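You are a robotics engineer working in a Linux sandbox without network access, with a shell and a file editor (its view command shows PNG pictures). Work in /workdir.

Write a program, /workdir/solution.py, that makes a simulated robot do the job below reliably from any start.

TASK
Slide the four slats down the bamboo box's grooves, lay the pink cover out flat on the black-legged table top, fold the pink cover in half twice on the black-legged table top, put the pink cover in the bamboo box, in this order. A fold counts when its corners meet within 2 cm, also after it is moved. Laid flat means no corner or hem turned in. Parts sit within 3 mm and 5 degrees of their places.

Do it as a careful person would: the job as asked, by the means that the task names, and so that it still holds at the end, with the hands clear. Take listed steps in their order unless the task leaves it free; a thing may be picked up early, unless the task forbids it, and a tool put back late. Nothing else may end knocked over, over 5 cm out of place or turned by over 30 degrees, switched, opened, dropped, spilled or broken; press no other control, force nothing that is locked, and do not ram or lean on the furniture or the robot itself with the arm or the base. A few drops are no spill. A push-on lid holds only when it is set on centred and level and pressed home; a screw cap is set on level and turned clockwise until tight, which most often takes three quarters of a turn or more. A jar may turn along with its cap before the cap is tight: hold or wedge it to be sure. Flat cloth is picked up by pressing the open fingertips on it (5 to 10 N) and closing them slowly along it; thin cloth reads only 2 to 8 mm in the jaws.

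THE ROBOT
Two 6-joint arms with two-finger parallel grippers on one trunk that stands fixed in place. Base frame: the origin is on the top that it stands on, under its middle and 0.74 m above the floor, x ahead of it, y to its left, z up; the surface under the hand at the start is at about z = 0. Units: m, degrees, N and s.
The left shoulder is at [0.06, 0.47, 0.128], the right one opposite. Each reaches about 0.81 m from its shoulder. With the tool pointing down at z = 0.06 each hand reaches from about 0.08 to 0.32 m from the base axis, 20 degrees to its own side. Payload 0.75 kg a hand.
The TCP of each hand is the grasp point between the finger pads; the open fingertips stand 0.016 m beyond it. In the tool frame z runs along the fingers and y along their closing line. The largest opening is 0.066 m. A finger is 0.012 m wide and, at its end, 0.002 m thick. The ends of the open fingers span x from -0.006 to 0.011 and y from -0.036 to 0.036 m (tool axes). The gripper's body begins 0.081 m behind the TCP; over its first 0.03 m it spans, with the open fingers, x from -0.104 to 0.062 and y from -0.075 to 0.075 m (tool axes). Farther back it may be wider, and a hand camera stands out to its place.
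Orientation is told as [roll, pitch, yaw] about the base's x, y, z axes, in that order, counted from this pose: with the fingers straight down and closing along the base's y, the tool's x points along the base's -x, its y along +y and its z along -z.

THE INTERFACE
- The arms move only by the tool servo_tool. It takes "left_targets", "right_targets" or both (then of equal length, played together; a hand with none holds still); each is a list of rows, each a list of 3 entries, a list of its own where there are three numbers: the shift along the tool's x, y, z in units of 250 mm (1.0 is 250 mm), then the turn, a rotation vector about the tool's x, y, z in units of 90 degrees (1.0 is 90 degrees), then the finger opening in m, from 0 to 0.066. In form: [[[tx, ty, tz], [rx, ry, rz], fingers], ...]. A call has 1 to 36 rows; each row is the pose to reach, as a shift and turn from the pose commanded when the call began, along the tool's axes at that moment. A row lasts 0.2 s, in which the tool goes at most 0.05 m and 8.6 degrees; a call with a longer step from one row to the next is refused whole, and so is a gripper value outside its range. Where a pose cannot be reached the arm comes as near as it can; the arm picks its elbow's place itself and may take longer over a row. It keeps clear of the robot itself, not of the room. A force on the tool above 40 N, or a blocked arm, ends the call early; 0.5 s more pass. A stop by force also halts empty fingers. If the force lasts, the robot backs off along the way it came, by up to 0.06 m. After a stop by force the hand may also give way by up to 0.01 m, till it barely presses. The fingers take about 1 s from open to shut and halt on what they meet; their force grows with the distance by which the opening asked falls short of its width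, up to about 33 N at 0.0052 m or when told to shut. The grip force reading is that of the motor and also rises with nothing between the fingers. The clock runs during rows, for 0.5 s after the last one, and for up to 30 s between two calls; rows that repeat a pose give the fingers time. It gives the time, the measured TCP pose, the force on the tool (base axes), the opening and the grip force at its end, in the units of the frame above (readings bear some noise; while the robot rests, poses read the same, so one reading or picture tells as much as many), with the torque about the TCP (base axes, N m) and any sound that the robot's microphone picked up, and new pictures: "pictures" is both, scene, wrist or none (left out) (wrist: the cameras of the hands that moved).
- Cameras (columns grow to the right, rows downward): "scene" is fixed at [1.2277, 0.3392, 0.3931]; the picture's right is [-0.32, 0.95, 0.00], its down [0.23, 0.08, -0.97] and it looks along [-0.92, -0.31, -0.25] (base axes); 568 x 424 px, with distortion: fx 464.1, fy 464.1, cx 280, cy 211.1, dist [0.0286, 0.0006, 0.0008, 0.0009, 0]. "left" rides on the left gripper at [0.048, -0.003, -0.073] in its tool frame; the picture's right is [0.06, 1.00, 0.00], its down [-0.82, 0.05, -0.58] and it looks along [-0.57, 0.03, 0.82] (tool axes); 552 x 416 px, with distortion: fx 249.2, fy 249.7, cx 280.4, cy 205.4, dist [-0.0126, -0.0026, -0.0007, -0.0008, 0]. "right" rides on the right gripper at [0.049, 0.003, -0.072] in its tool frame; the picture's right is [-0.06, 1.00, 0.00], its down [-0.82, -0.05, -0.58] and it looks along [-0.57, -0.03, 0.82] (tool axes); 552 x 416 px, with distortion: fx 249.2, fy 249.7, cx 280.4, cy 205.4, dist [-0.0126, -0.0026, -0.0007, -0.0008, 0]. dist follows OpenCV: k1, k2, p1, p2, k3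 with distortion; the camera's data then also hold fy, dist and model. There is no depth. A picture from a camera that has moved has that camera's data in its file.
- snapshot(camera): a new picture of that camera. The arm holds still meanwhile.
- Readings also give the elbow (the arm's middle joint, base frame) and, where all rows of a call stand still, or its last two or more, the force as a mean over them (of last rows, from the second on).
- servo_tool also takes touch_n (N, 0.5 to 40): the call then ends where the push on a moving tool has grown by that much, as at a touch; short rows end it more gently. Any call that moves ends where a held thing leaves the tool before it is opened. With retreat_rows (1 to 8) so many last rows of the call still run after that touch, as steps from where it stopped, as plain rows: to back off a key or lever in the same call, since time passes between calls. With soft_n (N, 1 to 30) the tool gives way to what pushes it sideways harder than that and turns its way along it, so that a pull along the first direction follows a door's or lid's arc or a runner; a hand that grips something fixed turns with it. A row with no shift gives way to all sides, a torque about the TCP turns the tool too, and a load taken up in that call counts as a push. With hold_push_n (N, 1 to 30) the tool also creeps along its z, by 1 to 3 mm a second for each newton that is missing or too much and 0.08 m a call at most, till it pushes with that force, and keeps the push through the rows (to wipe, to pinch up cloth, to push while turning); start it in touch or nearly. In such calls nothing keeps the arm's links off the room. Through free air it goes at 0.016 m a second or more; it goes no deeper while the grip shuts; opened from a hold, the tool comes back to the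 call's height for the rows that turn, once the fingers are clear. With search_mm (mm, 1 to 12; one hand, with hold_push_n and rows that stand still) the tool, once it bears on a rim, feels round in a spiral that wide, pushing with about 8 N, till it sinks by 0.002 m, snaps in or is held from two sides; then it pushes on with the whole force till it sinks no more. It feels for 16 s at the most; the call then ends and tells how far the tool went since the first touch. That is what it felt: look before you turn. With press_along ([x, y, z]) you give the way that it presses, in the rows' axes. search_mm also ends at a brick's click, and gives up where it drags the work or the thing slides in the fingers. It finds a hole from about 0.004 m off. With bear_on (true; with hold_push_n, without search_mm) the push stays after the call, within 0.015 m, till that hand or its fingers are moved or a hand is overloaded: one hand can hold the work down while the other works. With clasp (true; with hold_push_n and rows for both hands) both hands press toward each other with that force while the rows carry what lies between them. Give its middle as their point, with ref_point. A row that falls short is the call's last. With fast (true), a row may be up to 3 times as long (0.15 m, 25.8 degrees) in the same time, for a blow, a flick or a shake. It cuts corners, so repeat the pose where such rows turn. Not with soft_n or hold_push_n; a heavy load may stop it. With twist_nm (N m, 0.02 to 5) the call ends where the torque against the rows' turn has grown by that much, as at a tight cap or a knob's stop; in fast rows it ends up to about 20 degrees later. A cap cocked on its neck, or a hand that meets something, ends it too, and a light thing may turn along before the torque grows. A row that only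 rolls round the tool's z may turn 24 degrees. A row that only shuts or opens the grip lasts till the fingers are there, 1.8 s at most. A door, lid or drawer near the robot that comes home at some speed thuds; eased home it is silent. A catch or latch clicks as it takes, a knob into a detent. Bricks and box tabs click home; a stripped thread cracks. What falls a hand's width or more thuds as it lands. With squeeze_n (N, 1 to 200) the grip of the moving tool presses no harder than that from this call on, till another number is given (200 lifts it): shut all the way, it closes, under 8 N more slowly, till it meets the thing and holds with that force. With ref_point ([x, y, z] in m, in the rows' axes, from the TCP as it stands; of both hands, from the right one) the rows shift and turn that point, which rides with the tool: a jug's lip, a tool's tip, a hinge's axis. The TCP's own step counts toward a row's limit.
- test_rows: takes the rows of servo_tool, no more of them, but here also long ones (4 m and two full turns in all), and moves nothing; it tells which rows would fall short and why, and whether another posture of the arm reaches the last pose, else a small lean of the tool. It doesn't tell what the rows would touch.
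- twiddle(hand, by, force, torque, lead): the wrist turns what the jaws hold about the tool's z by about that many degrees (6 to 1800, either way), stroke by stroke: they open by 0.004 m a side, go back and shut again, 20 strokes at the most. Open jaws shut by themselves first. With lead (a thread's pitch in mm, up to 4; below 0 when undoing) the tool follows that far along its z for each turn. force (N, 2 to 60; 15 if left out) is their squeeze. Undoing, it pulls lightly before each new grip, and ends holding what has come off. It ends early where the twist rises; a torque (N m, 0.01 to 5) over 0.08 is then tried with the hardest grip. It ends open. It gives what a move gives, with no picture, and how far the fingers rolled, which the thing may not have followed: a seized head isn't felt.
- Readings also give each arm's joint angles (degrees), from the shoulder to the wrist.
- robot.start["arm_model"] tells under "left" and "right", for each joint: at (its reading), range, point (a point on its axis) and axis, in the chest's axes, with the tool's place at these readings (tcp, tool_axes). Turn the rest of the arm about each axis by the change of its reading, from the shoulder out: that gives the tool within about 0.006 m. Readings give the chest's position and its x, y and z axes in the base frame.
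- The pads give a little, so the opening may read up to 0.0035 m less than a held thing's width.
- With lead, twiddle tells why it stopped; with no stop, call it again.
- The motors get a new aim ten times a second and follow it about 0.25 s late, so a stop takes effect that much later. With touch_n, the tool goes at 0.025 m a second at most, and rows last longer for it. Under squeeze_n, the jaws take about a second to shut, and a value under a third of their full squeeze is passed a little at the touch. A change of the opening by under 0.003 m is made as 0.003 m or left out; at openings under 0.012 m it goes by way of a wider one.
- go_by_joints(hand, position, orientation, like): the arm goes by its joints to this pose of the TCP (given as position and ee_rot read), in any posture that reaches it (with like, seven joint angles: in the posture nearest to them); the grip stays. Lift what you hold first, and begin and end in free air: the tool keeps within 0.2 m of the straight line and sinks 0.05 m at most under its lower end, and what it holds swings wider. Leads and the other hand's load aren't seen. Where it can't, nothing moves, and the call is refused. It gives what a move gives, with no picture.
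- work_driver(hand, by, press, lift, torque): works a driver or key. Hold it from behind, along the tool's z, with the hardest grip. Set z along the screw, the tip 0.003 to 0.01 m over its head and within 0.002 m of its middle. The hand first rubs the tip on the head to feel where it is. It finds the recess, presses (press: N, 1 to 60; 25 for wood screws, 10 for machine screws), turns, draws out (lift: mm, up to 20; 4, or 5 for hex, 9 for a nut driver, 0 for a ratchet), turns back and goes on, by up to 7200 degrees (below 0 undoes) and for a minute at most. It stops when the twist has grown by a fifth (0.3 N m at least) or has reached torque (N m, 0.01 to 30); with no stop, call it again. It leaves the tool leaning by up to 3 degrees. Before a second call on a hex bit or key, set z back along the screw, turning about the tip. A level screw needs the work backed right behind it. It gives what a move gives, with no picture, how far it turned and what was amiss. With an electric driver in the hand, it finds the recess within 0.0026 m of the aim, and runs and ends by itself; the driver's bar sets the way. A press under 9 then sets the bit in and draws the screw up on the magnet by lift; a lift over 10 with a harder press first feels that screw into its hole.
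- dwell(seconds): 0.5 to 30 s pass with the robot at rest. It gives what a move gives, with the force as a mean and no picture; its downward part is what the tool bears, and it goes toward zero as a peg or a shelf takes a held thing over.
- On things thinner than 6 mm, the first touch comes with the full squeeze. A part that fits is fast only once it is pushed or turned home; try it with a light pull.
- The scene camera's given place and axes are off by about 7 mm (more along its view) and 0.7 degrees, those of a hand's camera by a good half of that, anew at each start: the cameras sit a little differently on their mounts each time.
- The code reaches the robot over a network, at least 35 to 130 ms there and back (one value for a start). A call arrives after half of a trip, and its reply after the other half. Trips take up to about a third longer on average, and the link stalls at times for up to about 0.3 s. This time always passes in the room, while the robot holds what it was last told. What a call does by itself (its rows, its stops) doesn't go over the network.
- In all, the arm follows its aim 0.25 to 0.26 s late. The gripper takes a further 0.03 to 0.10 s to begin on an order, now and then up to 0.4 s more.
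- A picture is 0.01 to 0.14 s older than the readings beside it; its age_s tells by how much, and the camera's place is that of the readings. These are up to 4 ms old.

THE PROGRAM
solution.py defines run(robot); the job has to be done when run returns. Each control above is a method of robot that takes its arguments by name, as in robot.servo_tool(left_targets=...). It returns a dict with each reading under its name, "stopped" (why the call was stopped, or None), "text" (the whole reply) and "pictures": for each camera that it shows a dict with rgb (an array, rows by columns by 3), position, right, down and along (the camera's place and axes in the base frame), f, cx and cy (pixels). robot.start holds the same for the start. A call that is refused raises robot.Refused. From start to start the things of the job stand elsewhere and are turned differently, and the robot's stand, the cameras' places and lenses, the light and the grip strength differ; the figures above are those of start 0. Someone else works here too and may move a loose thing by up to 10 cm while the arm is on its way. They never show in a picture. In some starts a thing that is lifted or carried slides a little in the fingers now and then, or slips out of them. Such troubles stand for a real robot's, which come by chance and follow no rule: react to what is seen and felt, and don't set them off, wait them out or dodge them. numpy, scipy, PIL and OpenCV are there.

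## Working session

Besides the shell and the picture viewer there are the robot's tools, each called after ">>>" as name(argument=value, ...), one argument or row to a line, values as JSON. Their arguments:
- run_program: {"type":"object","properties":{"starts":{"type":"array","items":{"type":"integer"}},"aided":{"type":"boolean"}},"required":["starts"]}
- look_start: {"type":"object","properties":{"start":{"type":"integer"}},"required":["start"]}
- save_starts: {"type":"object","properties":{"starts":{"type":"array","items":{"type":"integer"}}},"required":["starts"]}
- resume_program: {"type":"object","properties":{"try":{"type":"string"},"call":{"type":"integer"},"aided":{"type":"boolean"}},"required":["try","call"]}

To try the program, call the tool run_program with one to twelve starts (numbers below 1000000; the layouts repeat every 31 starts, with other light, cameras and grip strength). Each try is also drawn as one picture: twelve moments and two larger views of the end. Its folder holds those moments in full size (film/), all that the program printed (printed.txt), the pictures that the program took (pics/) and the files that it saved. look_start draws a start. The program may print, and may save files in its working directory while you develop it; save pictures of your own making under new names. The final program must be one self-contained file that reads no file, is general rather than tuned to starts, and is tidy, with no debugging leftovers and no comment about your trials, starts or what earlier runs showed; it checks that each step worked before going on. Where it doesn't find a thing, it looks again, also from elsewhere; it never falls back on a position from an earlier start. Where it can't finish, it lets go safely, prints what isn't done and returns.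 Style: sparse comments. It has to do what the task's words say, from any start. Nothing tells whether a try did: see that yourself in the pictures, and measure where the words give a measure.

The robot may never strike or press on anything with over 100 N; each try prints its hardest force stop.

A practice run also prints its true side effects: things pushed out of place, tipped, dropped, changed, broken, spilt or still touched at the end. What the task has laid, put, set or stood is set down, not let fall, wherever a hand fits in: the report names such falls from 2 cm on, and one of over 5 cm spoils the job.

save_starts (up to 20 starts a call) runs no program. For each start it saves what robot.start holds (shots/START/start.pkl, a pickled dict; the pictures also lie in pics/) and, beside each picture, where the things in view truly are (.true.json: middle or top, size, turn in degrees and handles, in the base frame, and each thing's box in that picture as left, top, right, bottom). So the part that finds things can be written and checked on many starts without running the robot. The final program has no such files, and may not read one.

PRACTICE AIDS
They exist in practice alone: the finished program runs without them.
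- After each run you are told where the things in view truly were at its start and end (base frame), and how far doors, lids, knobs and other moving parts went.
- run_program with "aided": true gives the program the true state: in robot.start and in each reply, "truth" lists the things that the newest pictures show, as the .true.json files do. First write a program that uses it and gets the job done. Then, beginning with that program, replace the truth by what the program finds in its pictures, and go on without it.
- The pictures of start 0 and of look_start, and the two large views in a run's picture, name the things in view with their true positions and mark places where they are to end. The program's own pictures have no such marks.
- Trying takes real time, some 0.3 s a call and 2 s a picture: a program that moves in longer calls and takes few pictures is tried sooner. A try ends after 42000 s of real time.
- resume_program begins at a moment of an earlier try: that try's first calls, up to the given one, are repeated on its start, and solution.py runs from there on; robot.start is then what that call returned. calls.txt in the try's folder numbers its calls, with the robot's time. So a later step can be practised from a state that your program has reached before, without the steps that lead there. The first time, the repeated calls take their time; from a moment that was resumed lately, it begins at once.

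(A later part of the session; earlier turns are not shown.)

View /tmp/a.png

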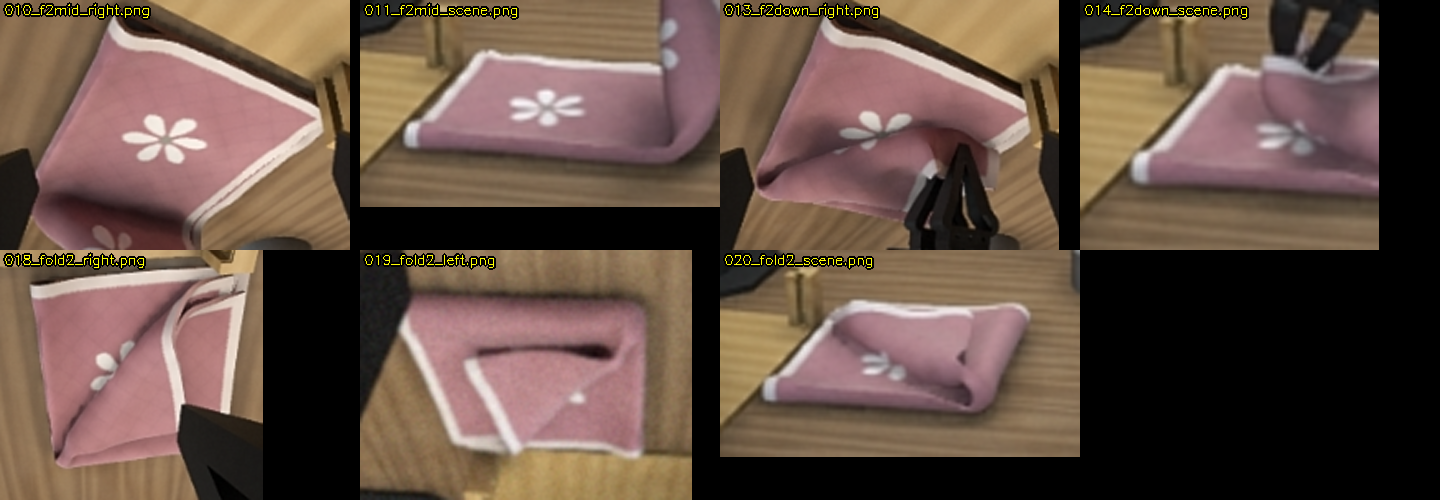

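```bash
cd /workdir && ls && wc -l src/* exp/* dev/* && cat src/10_geom.py src/20_robot.py
```

```text
__pycache__
dev
exp
pics
runs
shots
solution.py
src
start0
      99 src/10_geom.py
     192 src/20_robot.py
     317 src/30_vision.py
     111 src/35_survey.py
     228 src/40_slats.py
       5 src/90_main.py
     163 exp/c0.py
      46 exp/c1.py
      40 exp/c2.py
      58 exp/c3.py
      47 exp/c4.py
      79 exp/c5.py
     113 exp/c6.py
     119 exp/c7.py
     139 exp/c8.py
     166 exp/c9.py
     260 exp/d0.py
     266 exp/d1.py
     239 exp/d2.py
     145 dev/40_slats_v1.txt
      20 dev/an1.py
      31 dev/an2.py
      21 dev/an3.py
      51 dev/base0.py
       6 dev/build.sh
       6 dev/c.sh
   32760 dev/cal.pkl
    3599 dev/cal1.pkl
       1 dev/cal_010_1.pkl
       2 dev/cal_010_15.pkl
       2 dev/cal_010_2.pkl
       3 dev/cal_010_9.pkl
      37 dev/cases_011_start1.pkl
      52 dev/cases_011_start15.pkl
      31 dev/cases_011_start2.pkl
     114 dev/cases_011_start9.pkl
      77 dev/cases_012_start15.pkl
     157 dev/cases_012_start2.pkl
      54 dev/cases_012_start3.pkl
      29 dev/cases_012_start4.pkl
      74 dev/cases_012_start5.pkl
     133 dev/cases_012_start6.pkl
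      17 dev/cl.py
      10 dev/crop.py
      14 dev/e1.py
      21 dev/e2.py
      35 dev/e3.py
      28 dev/e4.py
      19 dev/e5.py
       6 dev/ed.py
      10 dev/f1.py
      65 dev/hook.py
      43 dev/hunt.py
      17 dev/kin0.py
    1017 dev/lib.py
   17070 dev/m.png
   11279 dev/m2.png
    9706 dev/m_left.png
    7615 dev/m_right.png
      17 dev/mont.py
       7 dev/plot.py
       7 dev/r.sh
      23 dev/replay.py
      13 dev/resume.py
      14 dev/sl.py
      11 dev/sl2.py
       8 dev/state.py
      19 dev/t1.py
      10 dev/t10.py
      19 dev/t11.py
      36 dev/t12.py
      23 dev/t13.py
      33 dev/t14.py
      14 dev/t15.py
      18 dev/t16.py
      15 dev/t17.py
      25 dev/t18.py
      24 dev/t19.py
      16 dev/t2.py
      12 dev/t20.py
      20 dev/t21.py
      20 dev/t22.py
      19 dev/t23.py
      13 dev/t24.py
      23 dev/t3.py
      18 dev/t30.py
      37 dev/t4.py
      22 dev/t5.py
       8 dev/t6.py
       4 dev/t7.py
      12 dev/t8.py
      14 dev/t9.py
      13 dev/util.py
       5 dev/v.sh
     122 dev/vis0.py
   87778 total
"""Builds the bamboo box from its four slats, then spreads, folds and stows the pink cover."""
import itertools
import math

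import cv2
import numpy as np

OPEN = 0.066
TIP = 0.016
DOWN = np.diag([-1.0, 1.0, -1.0])
UP = np.array([0.0, 0.0, 1.0])


class Failed(Exception):
    pass


# ---------------------------------------------------------------- geometry

def rot(v):
    return cv2.Rodrigues(np.asarray(v, float))[0]


def rotvec(R):
    w = np.array([R[2, 1] - R[1, 2], R[0, 2] - R[2, 0], R[1, 0] - R[0, 1]]) / 2
    sin, cos = np.linalg.norm(w), (np.trace(R) - 1) / 2
    if sin > 1e-6:
        return w * math.atan2(sin, cos) / sin
    return w if cos > 0 else cv2.Rodrigues(np.ascontiguousarray(R))[0].ravel()


def pose(p=(0, 0, 0), R=None):
    T = np.eye(4)
    T[:3, 3] = p
    if R is not None:
        T[:3, :3] = R
    return T


def shift(x=0.0, y=0.0, z=0.0):
    return pose((x, y, z))


def turn(roll=0.0, pitch=0.0, yaw=0.0):
    r, p, y = np.radians([roll, pitch, yaw])
    return pose(R=rot([0, 0, y]) @ rot([0, p, 0]) @ rot([r, 0, 0]))


def tool(p, yaw=0.0, pitch=0.0, roll=0.0):
    return pose(p, turn(roll, pitch, yaw)[:3, :3] @ DOWN)


def inv(T):
    return pose(-T[:3, :3].T @ T[:3, 3], T[:3, :3].T)


def nudge(v):
    return pose(v[:3], rot(v[3:]))


def gap(A, B):
    """The shift and turn from pose A to pose B, in A's axes."""
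    D = inv(A) @ B
    return np.r_[D[:3, 3], rotvec(D[:3, :3])]


def carry(T, points):
    return np.asarray(points, float) @ T[:3, :3].T + T[:3, 3]


def skew(v):
    return np.array([[0, -v[2], v[1]], [v[2], 0, -v[0]], [-v[1], v[0], 0]])


def adjoint(T):
    R = T[:3, :3]
    return np.block([[R, skew(T[:3, 3]) @ R], [np.zeros((3, 3)), R]])


def spread(mm, degrees):
    return np.diag(np.r_[np.ones(3) * mm / 1000, np.radians(np.ones(3) * degrees)] ** 2)


def unit(v):
    return np.asarray(v, float) / (np.linalg.norm(v) + 1e-12)


def heading(v):
    return math.degrees(math.atan2(v[1], v[0]))


def wrap(degrees, period=360.0):
    return (degrees + period / 2) % period - period / 2


def on_table(T):
    return shift(T[0, 3], T[1, 3]) @ turn(yaw=heading(T[:3, 0]))


# ---------------------------------------------------------------- arms

class Arm:
    """Kinematics of one arm, with its calibration and an estimate of the pose last commanded."""
    UPPER, FORE, HAND = np.array([0.06, 0.0, 0.3]), 0.3, 0.2
    LOW = np.radians([-172, -100, 20, -170, 8, -171])
    HIGH = np.radians([172, 68, 168, 170, 122, 171])

    def __init__(self, name, start):
        self.name = name
        self.shoulder = np.add(start['arm_model'][name]['point'][1], start['chest position'])
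        self.side = math.copysign(1, self.shoulder[1])
        self.offsets, self.base, self.mount = np.zeros((3, 6))
        self.lean = np.zeros(6)
        self.update(start)
        self.opening = min(OPEN, self.width + 0.001)
        self.aim = self.command(self.q, self.lean)
        self.goal = self.pose
        self.lens = inv(self.read) @ camera_pose(start['pictures'][name])

    def update(self, reply):
        self.read = pose(reply[self.name + '_position'], turn(*reply[self.name + '_ee_rot'])[:3, :3] @ DOWN)
        self.q = self.solve(self.read)
        self.width = reply[self.name + '_gripper_width']
        self.force = np.array(reply[self.name + '_wrist_force'])

    def chain(self, q):
        R1 = rot([0, 0, q[0]])
        R2 = R1 @ rot([0, q[1], 0])
        R3 = R1 @ rot([0, q[1] + q[2], 0])
        R4 = R3 @ rot([0, 0, q[3]])
        R5 = R4 @ rot([0, q[4], 0])
        elbow = self.shoulder + R2 @ self.UPPER
        wrist = elbow + self.FORE * R3[:, 2]
        T = pose(wrist + self.HAND * R5[:, 2], R5 @ rot([0, 0, q[5]]))
        axes = np.array([UP, R1[:, 1], R1[:, 1], R3[:, 2], R4[:, 1], R5[:, 2]])
        points = np.array([self.shoulder, self.shoulder, elbow, wrist, wrist, wrist])
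        return T, np.vstack([np.cross(axes, T[:3, 3] - points).T, axes.T])

    def solve(self, T):
        w = T[:3, 3] - self.HAND * T[:3, 2] - self.shoulder
        a, b, d = np.linalg.norm(self.UPPER), self.FORE, np.linalg.norm(w)
        swing, line = math.atan2(w[1], w[0]), math.atan2(math.hypot(w[0], w[1]), w[2])
        upper = line - math.acos(np.clip((a * a + d * d - b * b) / (2 * a * d), -1, 1))
        fore = line + math.acos(np.clip((b * b + d * d - a * a) / (2 * b * d), -1, 1))
        lift = upper - math.atan2(self.UPPER[0], self.UPPER[2])
        W = (rot([0, 0, swing]) @ rot([0, fore, 0])).T @ T[:3, :3]
        return np.array([swing, lift, fore - lift, math.atan2(W[1, 2], W[0, 2]),
                         math.acos(np.clip(W[2, 2], -1, 1)), math.atan2(W[2, 1], -W[2, 0])])

    @property
    def stand(self):
        return pose(self.shoulder) @ nudge(self.base) @ pose(-self.shoulder)

    def true_pose(self, q):
        return self.stand @ self.chain(q + self.offsets)[0]

    def joints_for(self, T):
        return self.solve(inv(self.stand) @ T) - self.offsets

    @property
    def pose(self):
        return self.true_pose(self.q)

    def margin(self, T):
        """Degrees that the nearest joint has left at this pose."""
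        q = self.joints_for(T)
        return math.degrees(min((q - self.LOW).min(), (self.HIGH - q).min()))

    def command(self, q, lean):
        """The pose to command so that the soft, sticky joints come to rest at q."""
        reach = -self.chain(q)[1][2, 1]
        sag, play = [0, -3.0 * reach, 0, 0, 0, 0], np.array([0.17, 0.45 + 1.1 * abs(reach), 0.5, 0.2, 0.26, 0.23])
        return self.chain(q + np.radians(sag + play * lean))[0]

    def between(self, A, B):
        """Poses from A to B as a function of 0..1, rolling the way that the last joint allows."""
        axis = np.cross(A[:3, 2], B[:3, 2])
        swing = unit(axis) * math.atan2(np.linalg.norm(axis), A[:3, 2] @ B[:3, 2])
        rest = (rot(swing) @ A[:3, :3]).T @ B[:3, :3]
        roll = math.atan2(rest[1, 0], rest[0, 0])

        def at(s, roll):
            return pose(A[:3, 3] + s * (B[:3, 3] - A[:3, 3]), rot(s * swing) @ A[:3, :3] @ rot([0, 0, s * roll]))

        last = [self.joints_for(at(s, roll))[5] for s in np.linspace(0, 1, 9)]
        if np.abs(np.diff(last)).max() > math.pi:
            roll -= 2 * math.pi * round((np.unwrap(last)[-1] - last[-1]) / (2 * math.pi))
        return (lambda s: at(s, roll)), math.degrees(math.hypot(np.linalg.norm(swing), roll))


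class Rig:
    """Moves both arms along paths given as true poses, and takes pictures."""

    def __init__(self, robot):
        self.robot = robot
        self.left, self.right = Arm('left', robot.start), Arm('right', robot.start)
        self.arms = [self.left, self.right]
        self.stopped = None

    def other(self, arm):
        return self.right if arm is self.left else self.left

    def move(self, paths, grip=None, step=0.035, spin=7.0, hold=0, trust=0.5, slack=1.0, **options):
        """paths: arm -> pose or poses. trust: how far the readings correct the aim. slack: share of friction made up."""
        paths = {a: (p if isinstance(p, list) else [p]) for a, p in paths.items()}
        tracks = {a: [] for a in paths}
        for i in range(max(map(len, paths.values()))):
            legs, count = {}, 1
            for a, path in paths.items():
                A, B = (tracks[a][-1] if i else a.goal), path[min(i, len(path) - 1)]
                legs[a], angle = a.between(A, B)
                count = max(count, math.ceil(np.linalg.norm(B[:3, 3] - A[:3, 3]) / step), math.ceil(angle / spin))
            for a in paths:
                tracks[a] += [legs[a](k / count) for k in range(1, count + 1)]
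        plans = {}
        for a, track in tracks.items():
            q, lean, plans[a] = a.q, a.lean, []
            openings = grip.get(a) if isinstance(grip, dict) else grip
            openings = np.atleast_1d(a.opening if openings is None else openings)
            for k in range(max(len(track) + hold, len(openings))):
                T = track[min(k, len(track) - 1)]
                new = a.joints_for(T)
                lean = np.clip(lean + (new - q) / np.radians(0.06), -1, 1)
                q = new
                plans[a].append((a.command(q, slack * lean), openings[min(k, len(openings) - 1)], lean, T))
        return self.play(plans, trust, options)

    def play(self, plans, trust, options):
        rows = {a: [] for a in plans}
        for k in range(max(map(len, plans.values()))):
            now = {a: plan[min(k, len(plan) - 1)] for a, plan in plans.items()}
            before = {a: rows[a][-1][0] if k else a.aim for a in plans}
            steps = {a: gap(before[a], now[a][0]) for a in plans}
            count = max(math.ceil(max(np.linalg.norm(v[:3]) / 0.049, np.linalg.norm(v[3:]) / 0.147, 1))
                        for v in steps.values())
            for a in plans:
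                rows[a] += [(before[a] @ nudge(steps[a] * j / count), *now[a][1:]) for j in range(1, count + 1)]
        total = len(next(iter(rows.values())))
        size = 1
        first = 0
        while first < total:
            size = min(36, total - first)
            for a in plans:
                turned = np.cumsum([np.linalg.norm(gap(p[0], r[0])[3:]) for p, r in
                                    zip([(a.aim,)] + rows[a][first:], rows[a][first:first + size])])
                size = min(size, int((turned < 2.8).sum()))
            targets = {}
            for a in plans:
                moves = [(gap(a.aim, r[0]), r[1]) for r in rows[a][first:first + size]]
                targets[a.name + '_targets'] = [[(v[:3] / 0.25).tolist(), (v[3:] / (math.pi / 2)).tolist(),
                                                 float(np.clip(g, 0, OPEN))] for v, g in moves]
            reply = self.robot.servo_tool(**targets, **options)
            first += size
            self.stopped = reply['stopped'] or ('out of reach' if 'out of reach' in reply['text'] else None)
            for a in self.arms:
                a.update(reply)
            for a in plans:
                a.aim, a.opening, a.lean, a.goal = rows[a][first - 1]
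                if self.stopped or 'hold_push_n' in options:
                    a.lean, a.goal = np.zeros(6), a.pose
                    a.aim = a.command(a.q, a.lean)
                elif first == total:
                    a.aim = a.aim @ nudge(trust * gap(a.aim, a.command(a.q, a.lean)))
            log('  move', reply['time'], size, self.stopped, *[(a.name[0], r1(a.pose[:3, 3] * 1e3), r1((a.pose - a.goal)[:3, 3] * 1e3), r1(np.degrees(gap(a.goal, a.pose)[3:])), a.width, r1(a.force)) for a in plans])  #D
            if self.stopped:
                log('  STOP', [l for l in reply['text'].split('\n') if not l.startswith(('left_', 'right_', 'time', 'chest')) and 'allow a turn' not in l])  #D
                return False
        return True

    def settle(self, goals, within=0.001, lever=0.1, tries=6):
        """Corrects in free air till each hand is this close to its goal."""
        for _ in range(tries):
            errors = {a: gap(T, a.pose) for a, T in goals.items()}
            far = {a: goals[a] for a, e in errors.items()
                   if max(np.linalg.norm(e[:3]), lever * np.linalg.norm(e[3:])) > within}
            if not far:
                return True
            for a in far:
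                a.aim = a.command(a.q, 0.6 * a.lean)
            if not self.move(far, hold=1, trust=1.0, slack=0.6):
                return False
        return False

    def grip(self, openings, **options):
        plans = {a: [(a.aim, g, a.lean, a.goal) for g in np.atleast_1d(gs)] for a, gs in openings.items()}
        return self.play(plans, 0.0, options)

    def look(self, arm):
        return View(self.robot.snapshot(camera=arm.name)['pictures'][arm.name], arm)
```

```bash
cd /workdir && cat src/30_vision.py src/35_survey.py src/90_main.py
```

```text
# ---------------------------------------------------------------- pictures

def camera_pose(picture):
    u, _, vt = np.linalg.svd(np.column_stack([picture['right'], picture['down'], picture['along']]))
    return pose(picture['position'], u @ vt)


def sample(image, uv, border=cv2.BORDER_REPLICATE):
    uv = np.asarray(uv, np.float32)
    return cv2.remap(image, uv[..., 0], uv[..., 1], cv2.INTER_LINEAR, borderMode=border)


def disc(radius):
    return cv2.getStructuringElement(cv2.MORPH_ELLIPSE, (2 * radius + 1, 2 * radius + 1))


class View:
    """A picture from a hand's camera, placed by that arm's calibration."""
    FINGER = np.array([(0.007, 0, 0.017), (-0.007, 0, 0.017), (0.007, 0.003, 0.017), (0.013, 0.1, -0.034),
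                       (-0.05, 0.1, -0.06), (-0.03, 0.005, -0.07)])

    def __init__(self, picture, arm):
        self.rgb = np.asarray(picture['rgb'])[..., :3]
        self.T = camera_pose(picture)
        self.K = np.array([[picture['f'], 0, picture['cx']], [0, picture.get('fy', picture['f']), picture['cy']], [0, 0, 1]])
        self.dist = np.array(picture.get('dist', np.zeros(5)), float)
        self.image = cv2.GaussianBlur(self.rgb.astype(np.float32), (0, 0), 0.7)
        self.height, self.width = self.rgb.shape[:2]
        self.arm, self.q = arm, arm.solve(self.T @ inv(arm.lens))
        self.place()
        self.hidden = np.zeros((self.height, self.width), np.float32)
        for side in (1, -1):
            C = carry(inv(self.T) @ self.hand, (self.FINGER + [0, arm.width / 2, 0]) * [1, side, 1]) @ self.K.T
            cv2.fillConvexPoly(self.hidden, cv2.convexHull((C[:, :2] / C[:, 2:]).astype(np.int32)), 1)
        self.hidden = cv2.dilate(self.hidden, disc(3))

    def place(self):
        self.hand = self.arm.true_pose(self.q)
        self.T = self.hand @ self.arm.lens @ nudge(self.arm.mount)

    def pixels(self, points):
        C = (np.asarray(points, float) - self.T[:3, 3]) @ self.T[:3, :3]
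        z = np.maximum(C[..., 2], 1e-3)
        x, y = np.clip(C[..., 0] / z, -2, 2), np.clip(C[..., 1] / z, -2, 2)
        k1, k2, p1, p2, k3 = self.dist
        r2 = x * x + y * y
        g = 1 + r2 * (k1 + r2 * (k2 + r2 * k3))
        return np.stack([self.K[0, 0] * (x * g + 2 * p1 * x * y + p2 * (r2 + 2 * x * x)) + self.K[0, 2],
                         self.K[1, 1] * (y * g + 2 * p2 * x * y + p1 * (r2 + 2 * y * y)) + self.K[1, 2]], -1)

    def rays(self, uv):
        xy = cv2.undistortPoints(np.asarray(uv, float).reshape(-1, 1, 2), self.K, self.dist)[:, 0]
        return np.c_[xy, np.ones(len(xy))] @ self.T[:3, :3].T

    def ground(self, uv, z=0.0):
        d = self.rays(uv)
        return self.T[:3, 3] + d * ((z - self.T[2, 3]) / np.minimum(d[:, 2], -1e-3))[:, None]

    def inside(self, uv, border=3):
        return ((uv > border) & (uv < [self.width - 1 - border, self.height - 1 - border])).all(-1)

    def doubt(self, T, mm, degrees):
        """An uncertainty of the hand's pose, expressed as one of a thing at pose T."""
        A = adjoint(inv(T) @ self.hand)
        return A @ spread(mm, degrees) @ A.T


# ---------------------------------------------------------------- rigid things, fitted by their edges

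SLAT = np.array([0.237, 0.006, 0.052])
BOX_HALF, POST_IN, POST_TOP, FLOOR, GROOVE_AT, MOUTH = 0.137, 0.113, 0.062, 0.008, 0.125, 0.0045
LEDGE = POST_TOP - 0.003
WIDE = (16, 12, 8, 6, 4, 3, 2, 2)
RACK_HALF, RACK_SLOTS = (0.135, 0.1), (-0.075, -0.025, 0.025, 0.075)


class Shape:
    """Points on a thing's edges, and the blocks that may hide them."""

    def __init__(self):
        self.P, self.D, self.tags, self.blocks = np.zeros((0, 3)), np.zeros((0, 3)), np.zeros(0, int), []

    def edge(self, a, b, tag=-1):
        a, b = np.array(a, float), np.array(b, float)
        length = np.linalg.norm(b - a)
        n = max(1, int(length / (0.003 if length > 0.03 else 0.0015)) - 1)
        self.P = np.vstack([self.P, a + np.outer(np.arange(1, n + 1) / (n + 1), b - a)])
        self.D = np.vstack([self.D, np.tile(unit(b - a), (n, 1))])
        self.tags = np.r_[self.tags, [tag] * n]

    def ring(self, corners, z, tag=-1):
        for a, b in zip(corners, corners[1:] + corners[:1]):
            self.edge((*a, z), (*b, z), tag)

    def block(self, centre, size, tag=-1, foot=False):
        (x0, y0, z0), (x1, y1, z1) = np.subtract(centre, np.divide(size, 2)), np.add(centre, np.divide(size, 2))
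        corners = [(x0, y0), (x1, y0), (x1, y1), (x0, y1)]
        self.ring(corners, z1, tag)
        if foot:
            self.ring(corners, z0)
        for c in corners:
            self.edge((*c, z0), (*c, z1))
        self.blocks.append([(x0, y0, z0), (x1, y1, z1)])

    def visible(self, eye):
        blocks = np.array(self.blocks).reshape(-1, 2, 3)
        d = eye - self.P
        d = np.where(np.abs(d) < 1e-9, 1e-9, d)[:, None]
        a, b = (blocks[:, 0] + 1e-4 - self.P[:, None]) / d, (blocks[:, 1] - 1e-4 - self.P[:, None]) / d
        enter, leave = np.minimum(a, b).max(2), np.maximum(a, b).min(2)
        return ~((enter < leave) & (leave > 0) & (enter < 1)).any(1)


def wall_pose(side):
    """Where the slat of this side (0 to 3) sits in the box."""
    return turn(yaw=90 * side) @ shift(0, GROOVE_AT, FLOOR + SLAT[2] / 2)


def slot_pose(slot):
    return shift(0, RACK_SLOTS[slot], FLOOR + SLAT[2] / 2)


def box_shape(walls=()):
    shape = Shape()
    shape.block((0, 0, FLOOR / 2), (2 * BOX_HALF, 2 * BOX_HALF, FLOOR), foot=True)
    o, i, near, far = BOX_HALF, POST_IN, GROOVE_AT - MOUTH, GROOVE_AT + MOUTH
    for sx, sy in itertools.product((-1, 1), repeat=2):
        def mirrored(corners):
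            return [(sx * a, sy * b) for a, b in corners]
        shape.ring(mirrored([(o, o), (i, o), (i, far), (near, far), (near, near), (far, near), (far, i), (o, i)]), POST_TOP)
        shape.ring(mirrored([(i, i), (near, i), (near, near), (i, near)]), POST_TOP)
        for c in mirrored([(o, o), (i, o), (o, i), (i, i), (i, near + 0.001), (i, far - 0.001), (near + 0.001, i), (far - 0.001, i)]):
            shape.edge((*c, FLOOR), (*c, LEDGE))
        xy = np.sort(mirrored([(i, i), (o, o)]), axis=0)
        shape.blocks.append([(*xy[0], FLOOR), (*xy[1], POST_TOP)])
    for side in walls:
        T = wall_pose(side)
        shape.block(T[:3, 3], np.abs(T[:3, :3]) @ SLAT, tag=side)
    return shape


def rack_shape(slots):
    shape = Shape()
    shape.block((0, 0, FLOOR / 2), (2 * RACK_HALF[0], 2 * RACK_HALF[1], FLOOR), foot=True)
    shape.blocks.append([(-0.047, -0.095, FLOOR), (0.047, 0.095, 0.024)])
    for slot in slots:
        shape.block(slot_pose(slot)[:3, 3], SLAT, tag=slot)
    return shape


def slat_shape(view, T, box=None):
    """The outline of a slat at about pose T, as this view sees it past the posts of a box."""
    shape, eye = Shape(), carry(inv(T), view.T[:3, 3])
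    for axis, a, b in itertools.product(range(3), (-1, 1), (-1, 1)):
        middle = np.roll([0, a, b], axis) * SLAT / 2
        if (eye * np.sign(middle) > SLAT / 2).sum() == 1:
            shape.edge(middle - np.eye(3)[axis] * SLAT / 2, middle + np.eye(3)[axis] * SLAT / 2)
    if box is not None:
        posts = box_shape()
        posts.P = carry(inv(box) @ T, shape.P)
        clear = posts.visible(carry(inv(box), view.T[:3, 3]))
        shape.P, shape.D, shape.tags = shape.P[clear], shape.D[clear], shape.tags[clear]
    return shape


class Fit:
    """Pulls a shape's edges onto those of a picture, from pose T with the given uncertainty."""

    def __init__(self, view, shape, T, doubt, radii=(8, 6, 4, 3, 2, 2), start=np.zeros(6)):
        self.view, self.shape, self.T = view, shape, T @ nudge(start)
        self.score, self.count, self.tags, self.hits = 0.0, 0, np.zeros(0, int), np.zeros(0, bool)
        prior = np.linalg.inv(doubt)
        for radius in radii:
            index, normal, found, strength = self.match(radius)
            if (strength > 0).sum() < 12:
                self.score = 0.0
                return
            P = shape.P[index]
            for _ in range(3):
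                uv = view.pixels(carry(self.T, P))
                miss = ((found - uv) * normal).sum(1)
                J = np.column_stack([((view.pixels(carry(self.T @ nudge(1e-4 * e), P)) - uv) * normal).sum(1) / 1e-4
                                     for e in np.eye(6)])
                weight = strength / (1 + (miss / (0.25 * radius)) ** 2) / (0.8 * radius) ** 2
                self.info, self.pull = J.T @ (J * weight[:, None]), J.T @ (weight * miss)
                step = np.linalg.solve(self.info + prior, self.pull + prior @ gap(self.T, T))
                self.pull -= self.info @ step
                self.T = self.T @ nudge(step)
            self.tags, self.hits = shape.tags[index], (np.abs(miss - J @ step) < 0.9) & (strength > 0)
            self.count, self.score = len(index), self.hits.sum() / max(len(index), 40)

    def match(self, radius):
        view, shape = self.view, self.shape
        uv = view.pixels(carry(self.T, shape.P))
        ok = shape.visible(carry(inv(self.T), view.T[:3, 3])) & view.inside(uv) & (sample(view.hidden, uv[None])[0] < 0.01)
        index, uv = np.flatnonzero(ok), uv[ok]
        if not len(index):
            return index, uv, uv, np.zeros(0)
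        along = view.pixels(carry(self.T, shape.P[index] + 1e-3 * shape.D[index])) - uv
        along /= np.linalg.norm(along, axis=1, keepdims=True) + 1e-9
        normal = along[:, ::-1] * [-1, 1]
        s = np.arange(-radius - 1.5, radius + 1.6, 0.5)
        line = uv[:, None] + normal[:, None] * s[:, None]
        profile = sum(sample(view.image, line + k * along[:, None]) for k in (-1.5, 0, 1.5)) / 3
        g = np.linalg.norm(profile[:, 4:] - profile[:, :-4], axis=2) / (profile[:, 2:-2].mean(2) + 30)
        g *= sample(view.hidden, line[:, 2:-2]) < 0.01
        before, here, after, s = g[:, :-2], g[:, 1:-1], g[:, 2:], s[3:-3]
        peak = (here > before) & (here >= after) & (before > 0) & (after > 0) & (here > 0.06)
        merit = np.minimum(here, 0.3) * peak * np.exp(-0.5 * (s / (0.7 * radius)) ** 2)
        best = np.arange(len(index)), merit.argmax(1)
        a, b, c = before[best], here[best], after[best]
        offset = s[best[1]] + np.clip(0.25 * (a - c) / np.minimum(a - 2 * b + c, -1e-9), -0.25, 0.25)
        return index, normal, uv + normal * offset[:, None], np.minimum(b / 0.15, 1) * peak[best]

    @property
    def quality(self):
        return self.score * min(1, self.count / (0.35 * len(self.shape.P)))

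    def share(self, tag):
        """How much of one part's top edges was found where it belongs."""
        mine = self.tags == tag
        return self.hits[mine].sum() / max(mine.sum(), 30)


def edge_strength(view, shape, poses):
    """How well a picture shows the shape's edges at each of many poses that lie close together."""
    smooth = np.log(cv2.GaussianBlur(view.image, (0, 0), 0.6) + 20)
    uv = view.pixels(np.einsum('nij,pj->npi', poses[:, :3, :3], shape.P) + poses[:, None, :3, 3])
    along = view.pixels(carry(poses[len(poses) // 2], shape.P + 1e-3 * shape.D)) - uv[len(poses) // 2]
    along /= np.linalg.norm(along, axis=1, keepdims=True)
    gx, gy = (sample(cv2.Sobel(smooth, cv2.CV_32F, *d) / 8 * (1 - view.hidden)[..., None], uv, cv2.BORDER_CONSTANT)
              for d in ((1, 0), (0, 1)))
    return np.sqrt(np.minimum(np.linalg.norm(gy * along[:, :1] - gx * along[:, 1:], axis=2), 0.5)).mean(1)


def best_fit(view, shape, T, doubt, good=0.75, tries=10):
    """Fits from several starting poses until one is good."""
    fits = [Fit(view, shape, T, doubt)]
    for start in np.random.default_rng(0).multivariate_normal(np.zeros(6), doubt, tries):
        if fits[-1].score > good:
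            break
        fits.append(Fit(view, shape, T, doubt, WIDE, start * (len(fits) > 1)))
    return max(fits, key=lambda f: f.score)


def search(view, shape, period, mm, degrees, about=0.0):
    """Looks for a shape anywhere on the table in this picture."""
    smooth = np.log(cv2.GaussianBlur(view.image, (0, 0), 1.0) + 20)
    gx, gy = (cv2.Sobel(smooth, cv2.CV_32F, *d) / 8 for d in ((1, 0), (0, 1)))
    bins = 8
    maps = []
    for angle in np.arange(bins) * math.pi / bins:
        across = np.linalg.norm(gy * math.cos(angle) - gx * math.sin(angle), axis=2)
        along = np.linalg.norm(gx * math.cos(angle) + gy * math.sin(angle), axis=2)
        edge = np.clip((across - 1.5 * along - 0.025) / 0.05, 0, 1) * (1 - view.hidden)
        maps.append(cv2.GaussianBlur(cv2.dilate(edge.astype(np.float32), disc(3)), (0, 0), 3))
    maps = np.array(maps)
    top = np.flatnonzero((np.abs(shape.D[:, 2]) < 0.5) & (shape.P[:, 2] > 0.001))[::5]
    middle = view.ground([[view.width / 2, view.height / 3]])[0]
    offsets = np.arange(-0.3, 0.301, 0.01)
    grid = np.array([(middle[0] + a, middle[1] + b, 0) for a in offsets for b in offsets])
    options = []
    for yaw in about + np.arange(-period / 2, period / 2, 5.0):
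        P = grid[:, None] + carry(turn(yaw=yaw), shape.P[top])
        uv = view.pixels(P)
        d = view.pixels(P + carry(turn(yaw=yaw), 0.003 * shape.D[top])) - uv
        k = np.round(np.arctan2(d[..., 1], d[..., 0]) / math.pi * bins).astype(int) % bins
        ok = view.inside(uv)
        u, v = (np.where(ok, uv[..., i], 0).astype(int) for i in (0, 1))
        merit = (maps[k, v, u] * ok).mean(1)
        options += [(merit[i], *grid[i, :2], yaw) for i in np.argsort(-merit)[:6]]
    tried, fits = [], []
    for _, x, y, yaw in sorted(options, reverse=True):
        if len(tried) < 10 and all(math.hypot(x - a, y - b) > 0.015 or abs(wrap(yaw - c, period)) > 7 for a, b, c in tried):
            tried.append((x, y, yaw))
            T = shift(x, y) @ turn(yaw=yaw)
            fits.append(Fit(view, shape, T, view.doubt(T, mm, degrees) + spread((20, 20, 0), (0, 0, 8)), WIDE))
    fit = max(fits, key=lambda f: f.quality)
    if 0.4 < fit.score < 0.72:
        T = on_table(fit.T)
        fit = max(fit, best_fit(view, shape, T, view.doubt(T, mm, degrees), tries=30), key=lambda f: f.quality)
    return fit


def calibrate(arms, fits, places):
    """Solves for joint offsets, camera mounts and the things' places from fits given as (thing, fit)."""
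    names = list(places)
    sigma = np.r_[np.tile(np.r_[np.radians([1.5, 0.5, 0.5, 3.5, 2, 2]), [0.005, 0.005, 0.003],
                                np.radians([0.3] * 3), [0.004] * 3, np.radians([0.3] * 3)], 2),
                  np.ones(3 * len(names))]
    seen = [inv(fit.view.T) @ fit.T for _, fit in fits]
    for softness in (1e4, 1e3, 100, 30, 20, 20):
        H = np.diag(sigma ** -2.0)
        b = -H @ np.r_[np.concatenate([np.r_[a.offsets, a.base, a.mount] for a in arms]), np.zeros(3 * len(names))]
        for (name, fit), relative in zip(fits, seen):
            view, arm = fit.view, fit.view.arm
            view.place()
            fit.T = view.T @ relative
            J = np.zeros((6, len(sigma)))
            k, n = 18 * arms.index(arm), 36 + 3 * names.index(name)
            J[:, k:k + 6] = -adjoint(inv(fit.T) @ pose(view.hand[:3, 3])) @ arm.chain(view.q + arm.offsets)[1]
            J[:, k + 6:k + 12] = -adjoint(inv(fit.T) @ pose(arm.shoulder))
            J[:, k + 12:k + 18] = -adjoint(inv(relative))
            J[[0, 1, 5], [n, n + 1, n + 2]] = 1
            soften = np.linalg.inv(np.eye(6) + fit.info @ view.doubt(fit.T, 0.3, 0.06))
            info, miss = soften @ fit.info, gap(fit.T, places[name])
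            fit.chi = miss @ info @ miss
            weight = 1 / (1 + fit.chi / softness)
            H += weight * J.T @ info @ J
            b += weight * J.T @ (soften @ fit.pull - info @ miss)
        step = np.linalg.solve(H, b)
        for arm, x in zip(arms, step[:36].reshape(2, 3, 6)):
            arm.offsets, arm.base, arm.mount = x + [arm.offsets, arm.base, arm.mount]
        for name, x in zip(names, step[36:].reshape(-1, 3)):
            places[name] = places[name] @ nudge([x[0], x[1], 0, 0, 0, x[2]])


# ---------------------------------------------------------------- finding the box and the rack

def vantage(target, yaw, pitch, distance, roll=0.0):
    """The pose from which a hand's camera has the target just clear of the fingertips."""
    T = tool((0, 0, 0), yaw, pitch, roll)
    return pose(target - carry(T, np.array([0.048, 0, -0.073]) + distance * np.array([-0.375, 0, 0.927]))) @ T


class Site:
    """Where the box and the rack stand and what they hold."""
    PERIOD = {'box': 90, 'rack': 180}

    def __init__(self, rig):
        self.rig = rig
        self.places, self.nearest, self.fits = {}, {}, []
        self.walls, self.slots = [], [0, 1, 2, 3]

    def shape(self, name):
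        return box_shape(self.walls) if name == 'box' else rack_shape(self.slots)

    def rest(self, arm):
        return tool((0.3, 0.38 * arm.side, 0.24))

    def find(self):
        rig = self.rig
        for x, y, yaw in ((0.32, 0.3, 0), (0.32, 0.2, 20), (0.32, 0.35, -30), (0.45, 0.33, 0), (0.25, 0.45, 0), (0.22, 0.2, 40)):
            rig.move({a: vantage((x, y * a.side, 0), yaw * a.side, 12, 0.36) for a in rig.arms}, grip=OPEN, hold=2)
            for arm in rig.arms:
                if arm in self.nearest.values():
                    continue
                view = rig.look(arm)
                fits = {n: search(view, self.shape(n), p, 8, 4) for n, p in self.PERIOD.items() if n not in self.places}
                log('find', {n: (round(float(f.score), 2), f.count, len(f.shape.P)) for n, f in fits.items()})  #D
                name = max(fits, key=lambda n: fits[n].quality)
                if fits[name].score > 0.7 and fits[name].quality > 0.55:
                    self.places[name], self.nearest[name] = on_table(fits[name].T), arm
                    self.fits.append((name, fits[name]))
            if len(self.places) == 2:
                return calibrate(rig.arms, self.fits, self.places)
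        raise Failed('the %s was not found' % ' and the '.join(n for n in self.PERIOD if n not in self.places))

    def lessons(self, arm, name):
        return sum(fit.view.arm is arm and key.startswith(name) for key, fit in self.fits)

    def learn(self, arm, name, mm, degrees):
        """Adds one picture of a thing to the calibration."""
        view, T, shape = self.rig.look(arm), self.places[name], self.shape(name)
        known = self.lessons(arm, name) > 1
        fit = best_fit(view, shape, T, view.doubt(T, mm, degrees if known else 1.5 * degrees), tries=25)
        if fit.score < 0.6:
            found = search(view, shape, self.PERIOD[name], mm, degrees, heading(T[:3, 0]))
            if found.score > 0.7 and found.quality > 0.5:
                fit = found
                if np.linalg.norm(gap(T, fit.T)[:3]) > (0.025 if known else 0.06):
                    earlier = '%s %d' % (name, len(self.places))
                    self.fits = [(earlier if key == name else key, f) for key, f in self.fits]
                    self.places[earlier], self.places[name] = T, on_table(fit.T)
        e = gap(view.hand, T @ inv(fit.T) @ view.hand)  #D
        log('learn', arm.name, name, round(fit.score, 2), fit.count, r1(e[:3] * 1e3), np.round(np.degrees(e[3:]), 2))  #D
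        if fit.score > (0.64 if known else 0.68) and fit.quality > 0.45:
            self.fits.append((name, fit))
            calibrate(self.rig.arms, self.fits, self.places)

    def sight(self, arm, name):
        """Fits a thing in a new picture, following it if it has been moved."""
        view, T, shape = self.rig.look(arm), self.places[name], self.shape(name)
        fit = best_fit(view, shape, T, view.doubt(T, 2, 0.5) + spread((3, 3, 0), (0, 0, 1.2)), 0.72, 6)
        if fit.quality < 0.5:
            found = search(view, shape, self.PERIOD[name], 2, 0.6, heading(T[:3, 0]))
            log('search', name, round(fit.quality, 2), round(found.quality, 2), r1(gap(T, found.T)[:3] * 1e3))  #D
            if found.quality > max(0.45, fit.quality + 0.1):
                fit = found
        e = gap(self.places[name], fit.T)  #D
        log('sight', arm.name, name, round(fit.score, 2), fit.count, round(fit.quality, 2), r1(e[:3] * 1e3), np.round(np.degrees(e[3:]), 2))  #D
        show(name, draw(fit))  #D
        if fit.quality > 0.45:
            self.places[name] = on_table(fit.T)
        return fit

    def survey(self):
        """Views both things from many sides, which calibrates the arms against the table and each other."""
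        rig = self.rig
        self.find()
        tour = ((0, 0, 0, 0.3), (25, 15, -15, 0.3), (70, 10, 0, 0.28), (90, 0, 15, 0.26), (20, 22, 22, 0.27),
                (-60, 5, 0, 0.3), (-15, -15, -15, 0.26))
        for k, (yaw, pitch, roll, distance) in enumerate(2 * tour):
            goals = {arm: vantage(self.places[name][:3, 3], yaw * arm.side, pitch, distance, roll * arm.side)
                     for name, arm in self.nearest.items() if k < len(tour) or self.lessons(arm, name) < 6}
            goals = {a: T for a, T in goals.items() if a.margin(T) > 3}
            if goals:
                rig.move(goals, hold=2)
            for name, arm in self.nearest.items():
                if arm in goals:
                    self.learn(arm, name, 5, 2)
        rig.move({a: self.rest(a) for a in rig.arms})
        for name, other in self.nearest.items():
            arm = rig.other(other)
            for x, yaw, pitch in ((0.32, -90, -30), (0.22, -65, -25), (0.36, -110, -20), (0.28, -80, -35), (0.34, -100, -28)):
                if self.lessons(arm, name) < 3:
                    rig.move({arm: tool((x, 0.02 * arm.side, 0.22), yaw * arm.side, pitch)}, hold=2)
                    self.learn(arm, name, 14, 1.2)
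            rig.move({arm: self.rest(arm)})
        for k, (name, fit) in enumerate(self.fits):
            again = Fit(fit.view, fit.shape, self.places[name], fit.view.doubt(self.places[name], 2, 0.5))
            self.fits[k] = name, max(fit, again, key=lambda f: f.score)
        calibrate(rig.arms, self.fits, self.places)
        log('chi', [round(f.chi) for n, f in self.fits])  #D
        for a in rig.arms: log(a.name, r1(np.degrees(a.offsets)), r1(a.base[:3] * 1e3), np.round(np.degrees(a.base[3:]), 2), r1(a.mount[:3] * 1e3), np.round(np.degrees(a.mount[3:]), 2))  #D
        for n, T in self.places.items(): log(n, r1(T[:2, 3] * 1e3), round(heading(T[:3, 0]), 2))  #D


def run(robot):
    rig = Rig(robot)
    site = Site(rig)
    site.survey()
    Slats(rig, site).run()
```

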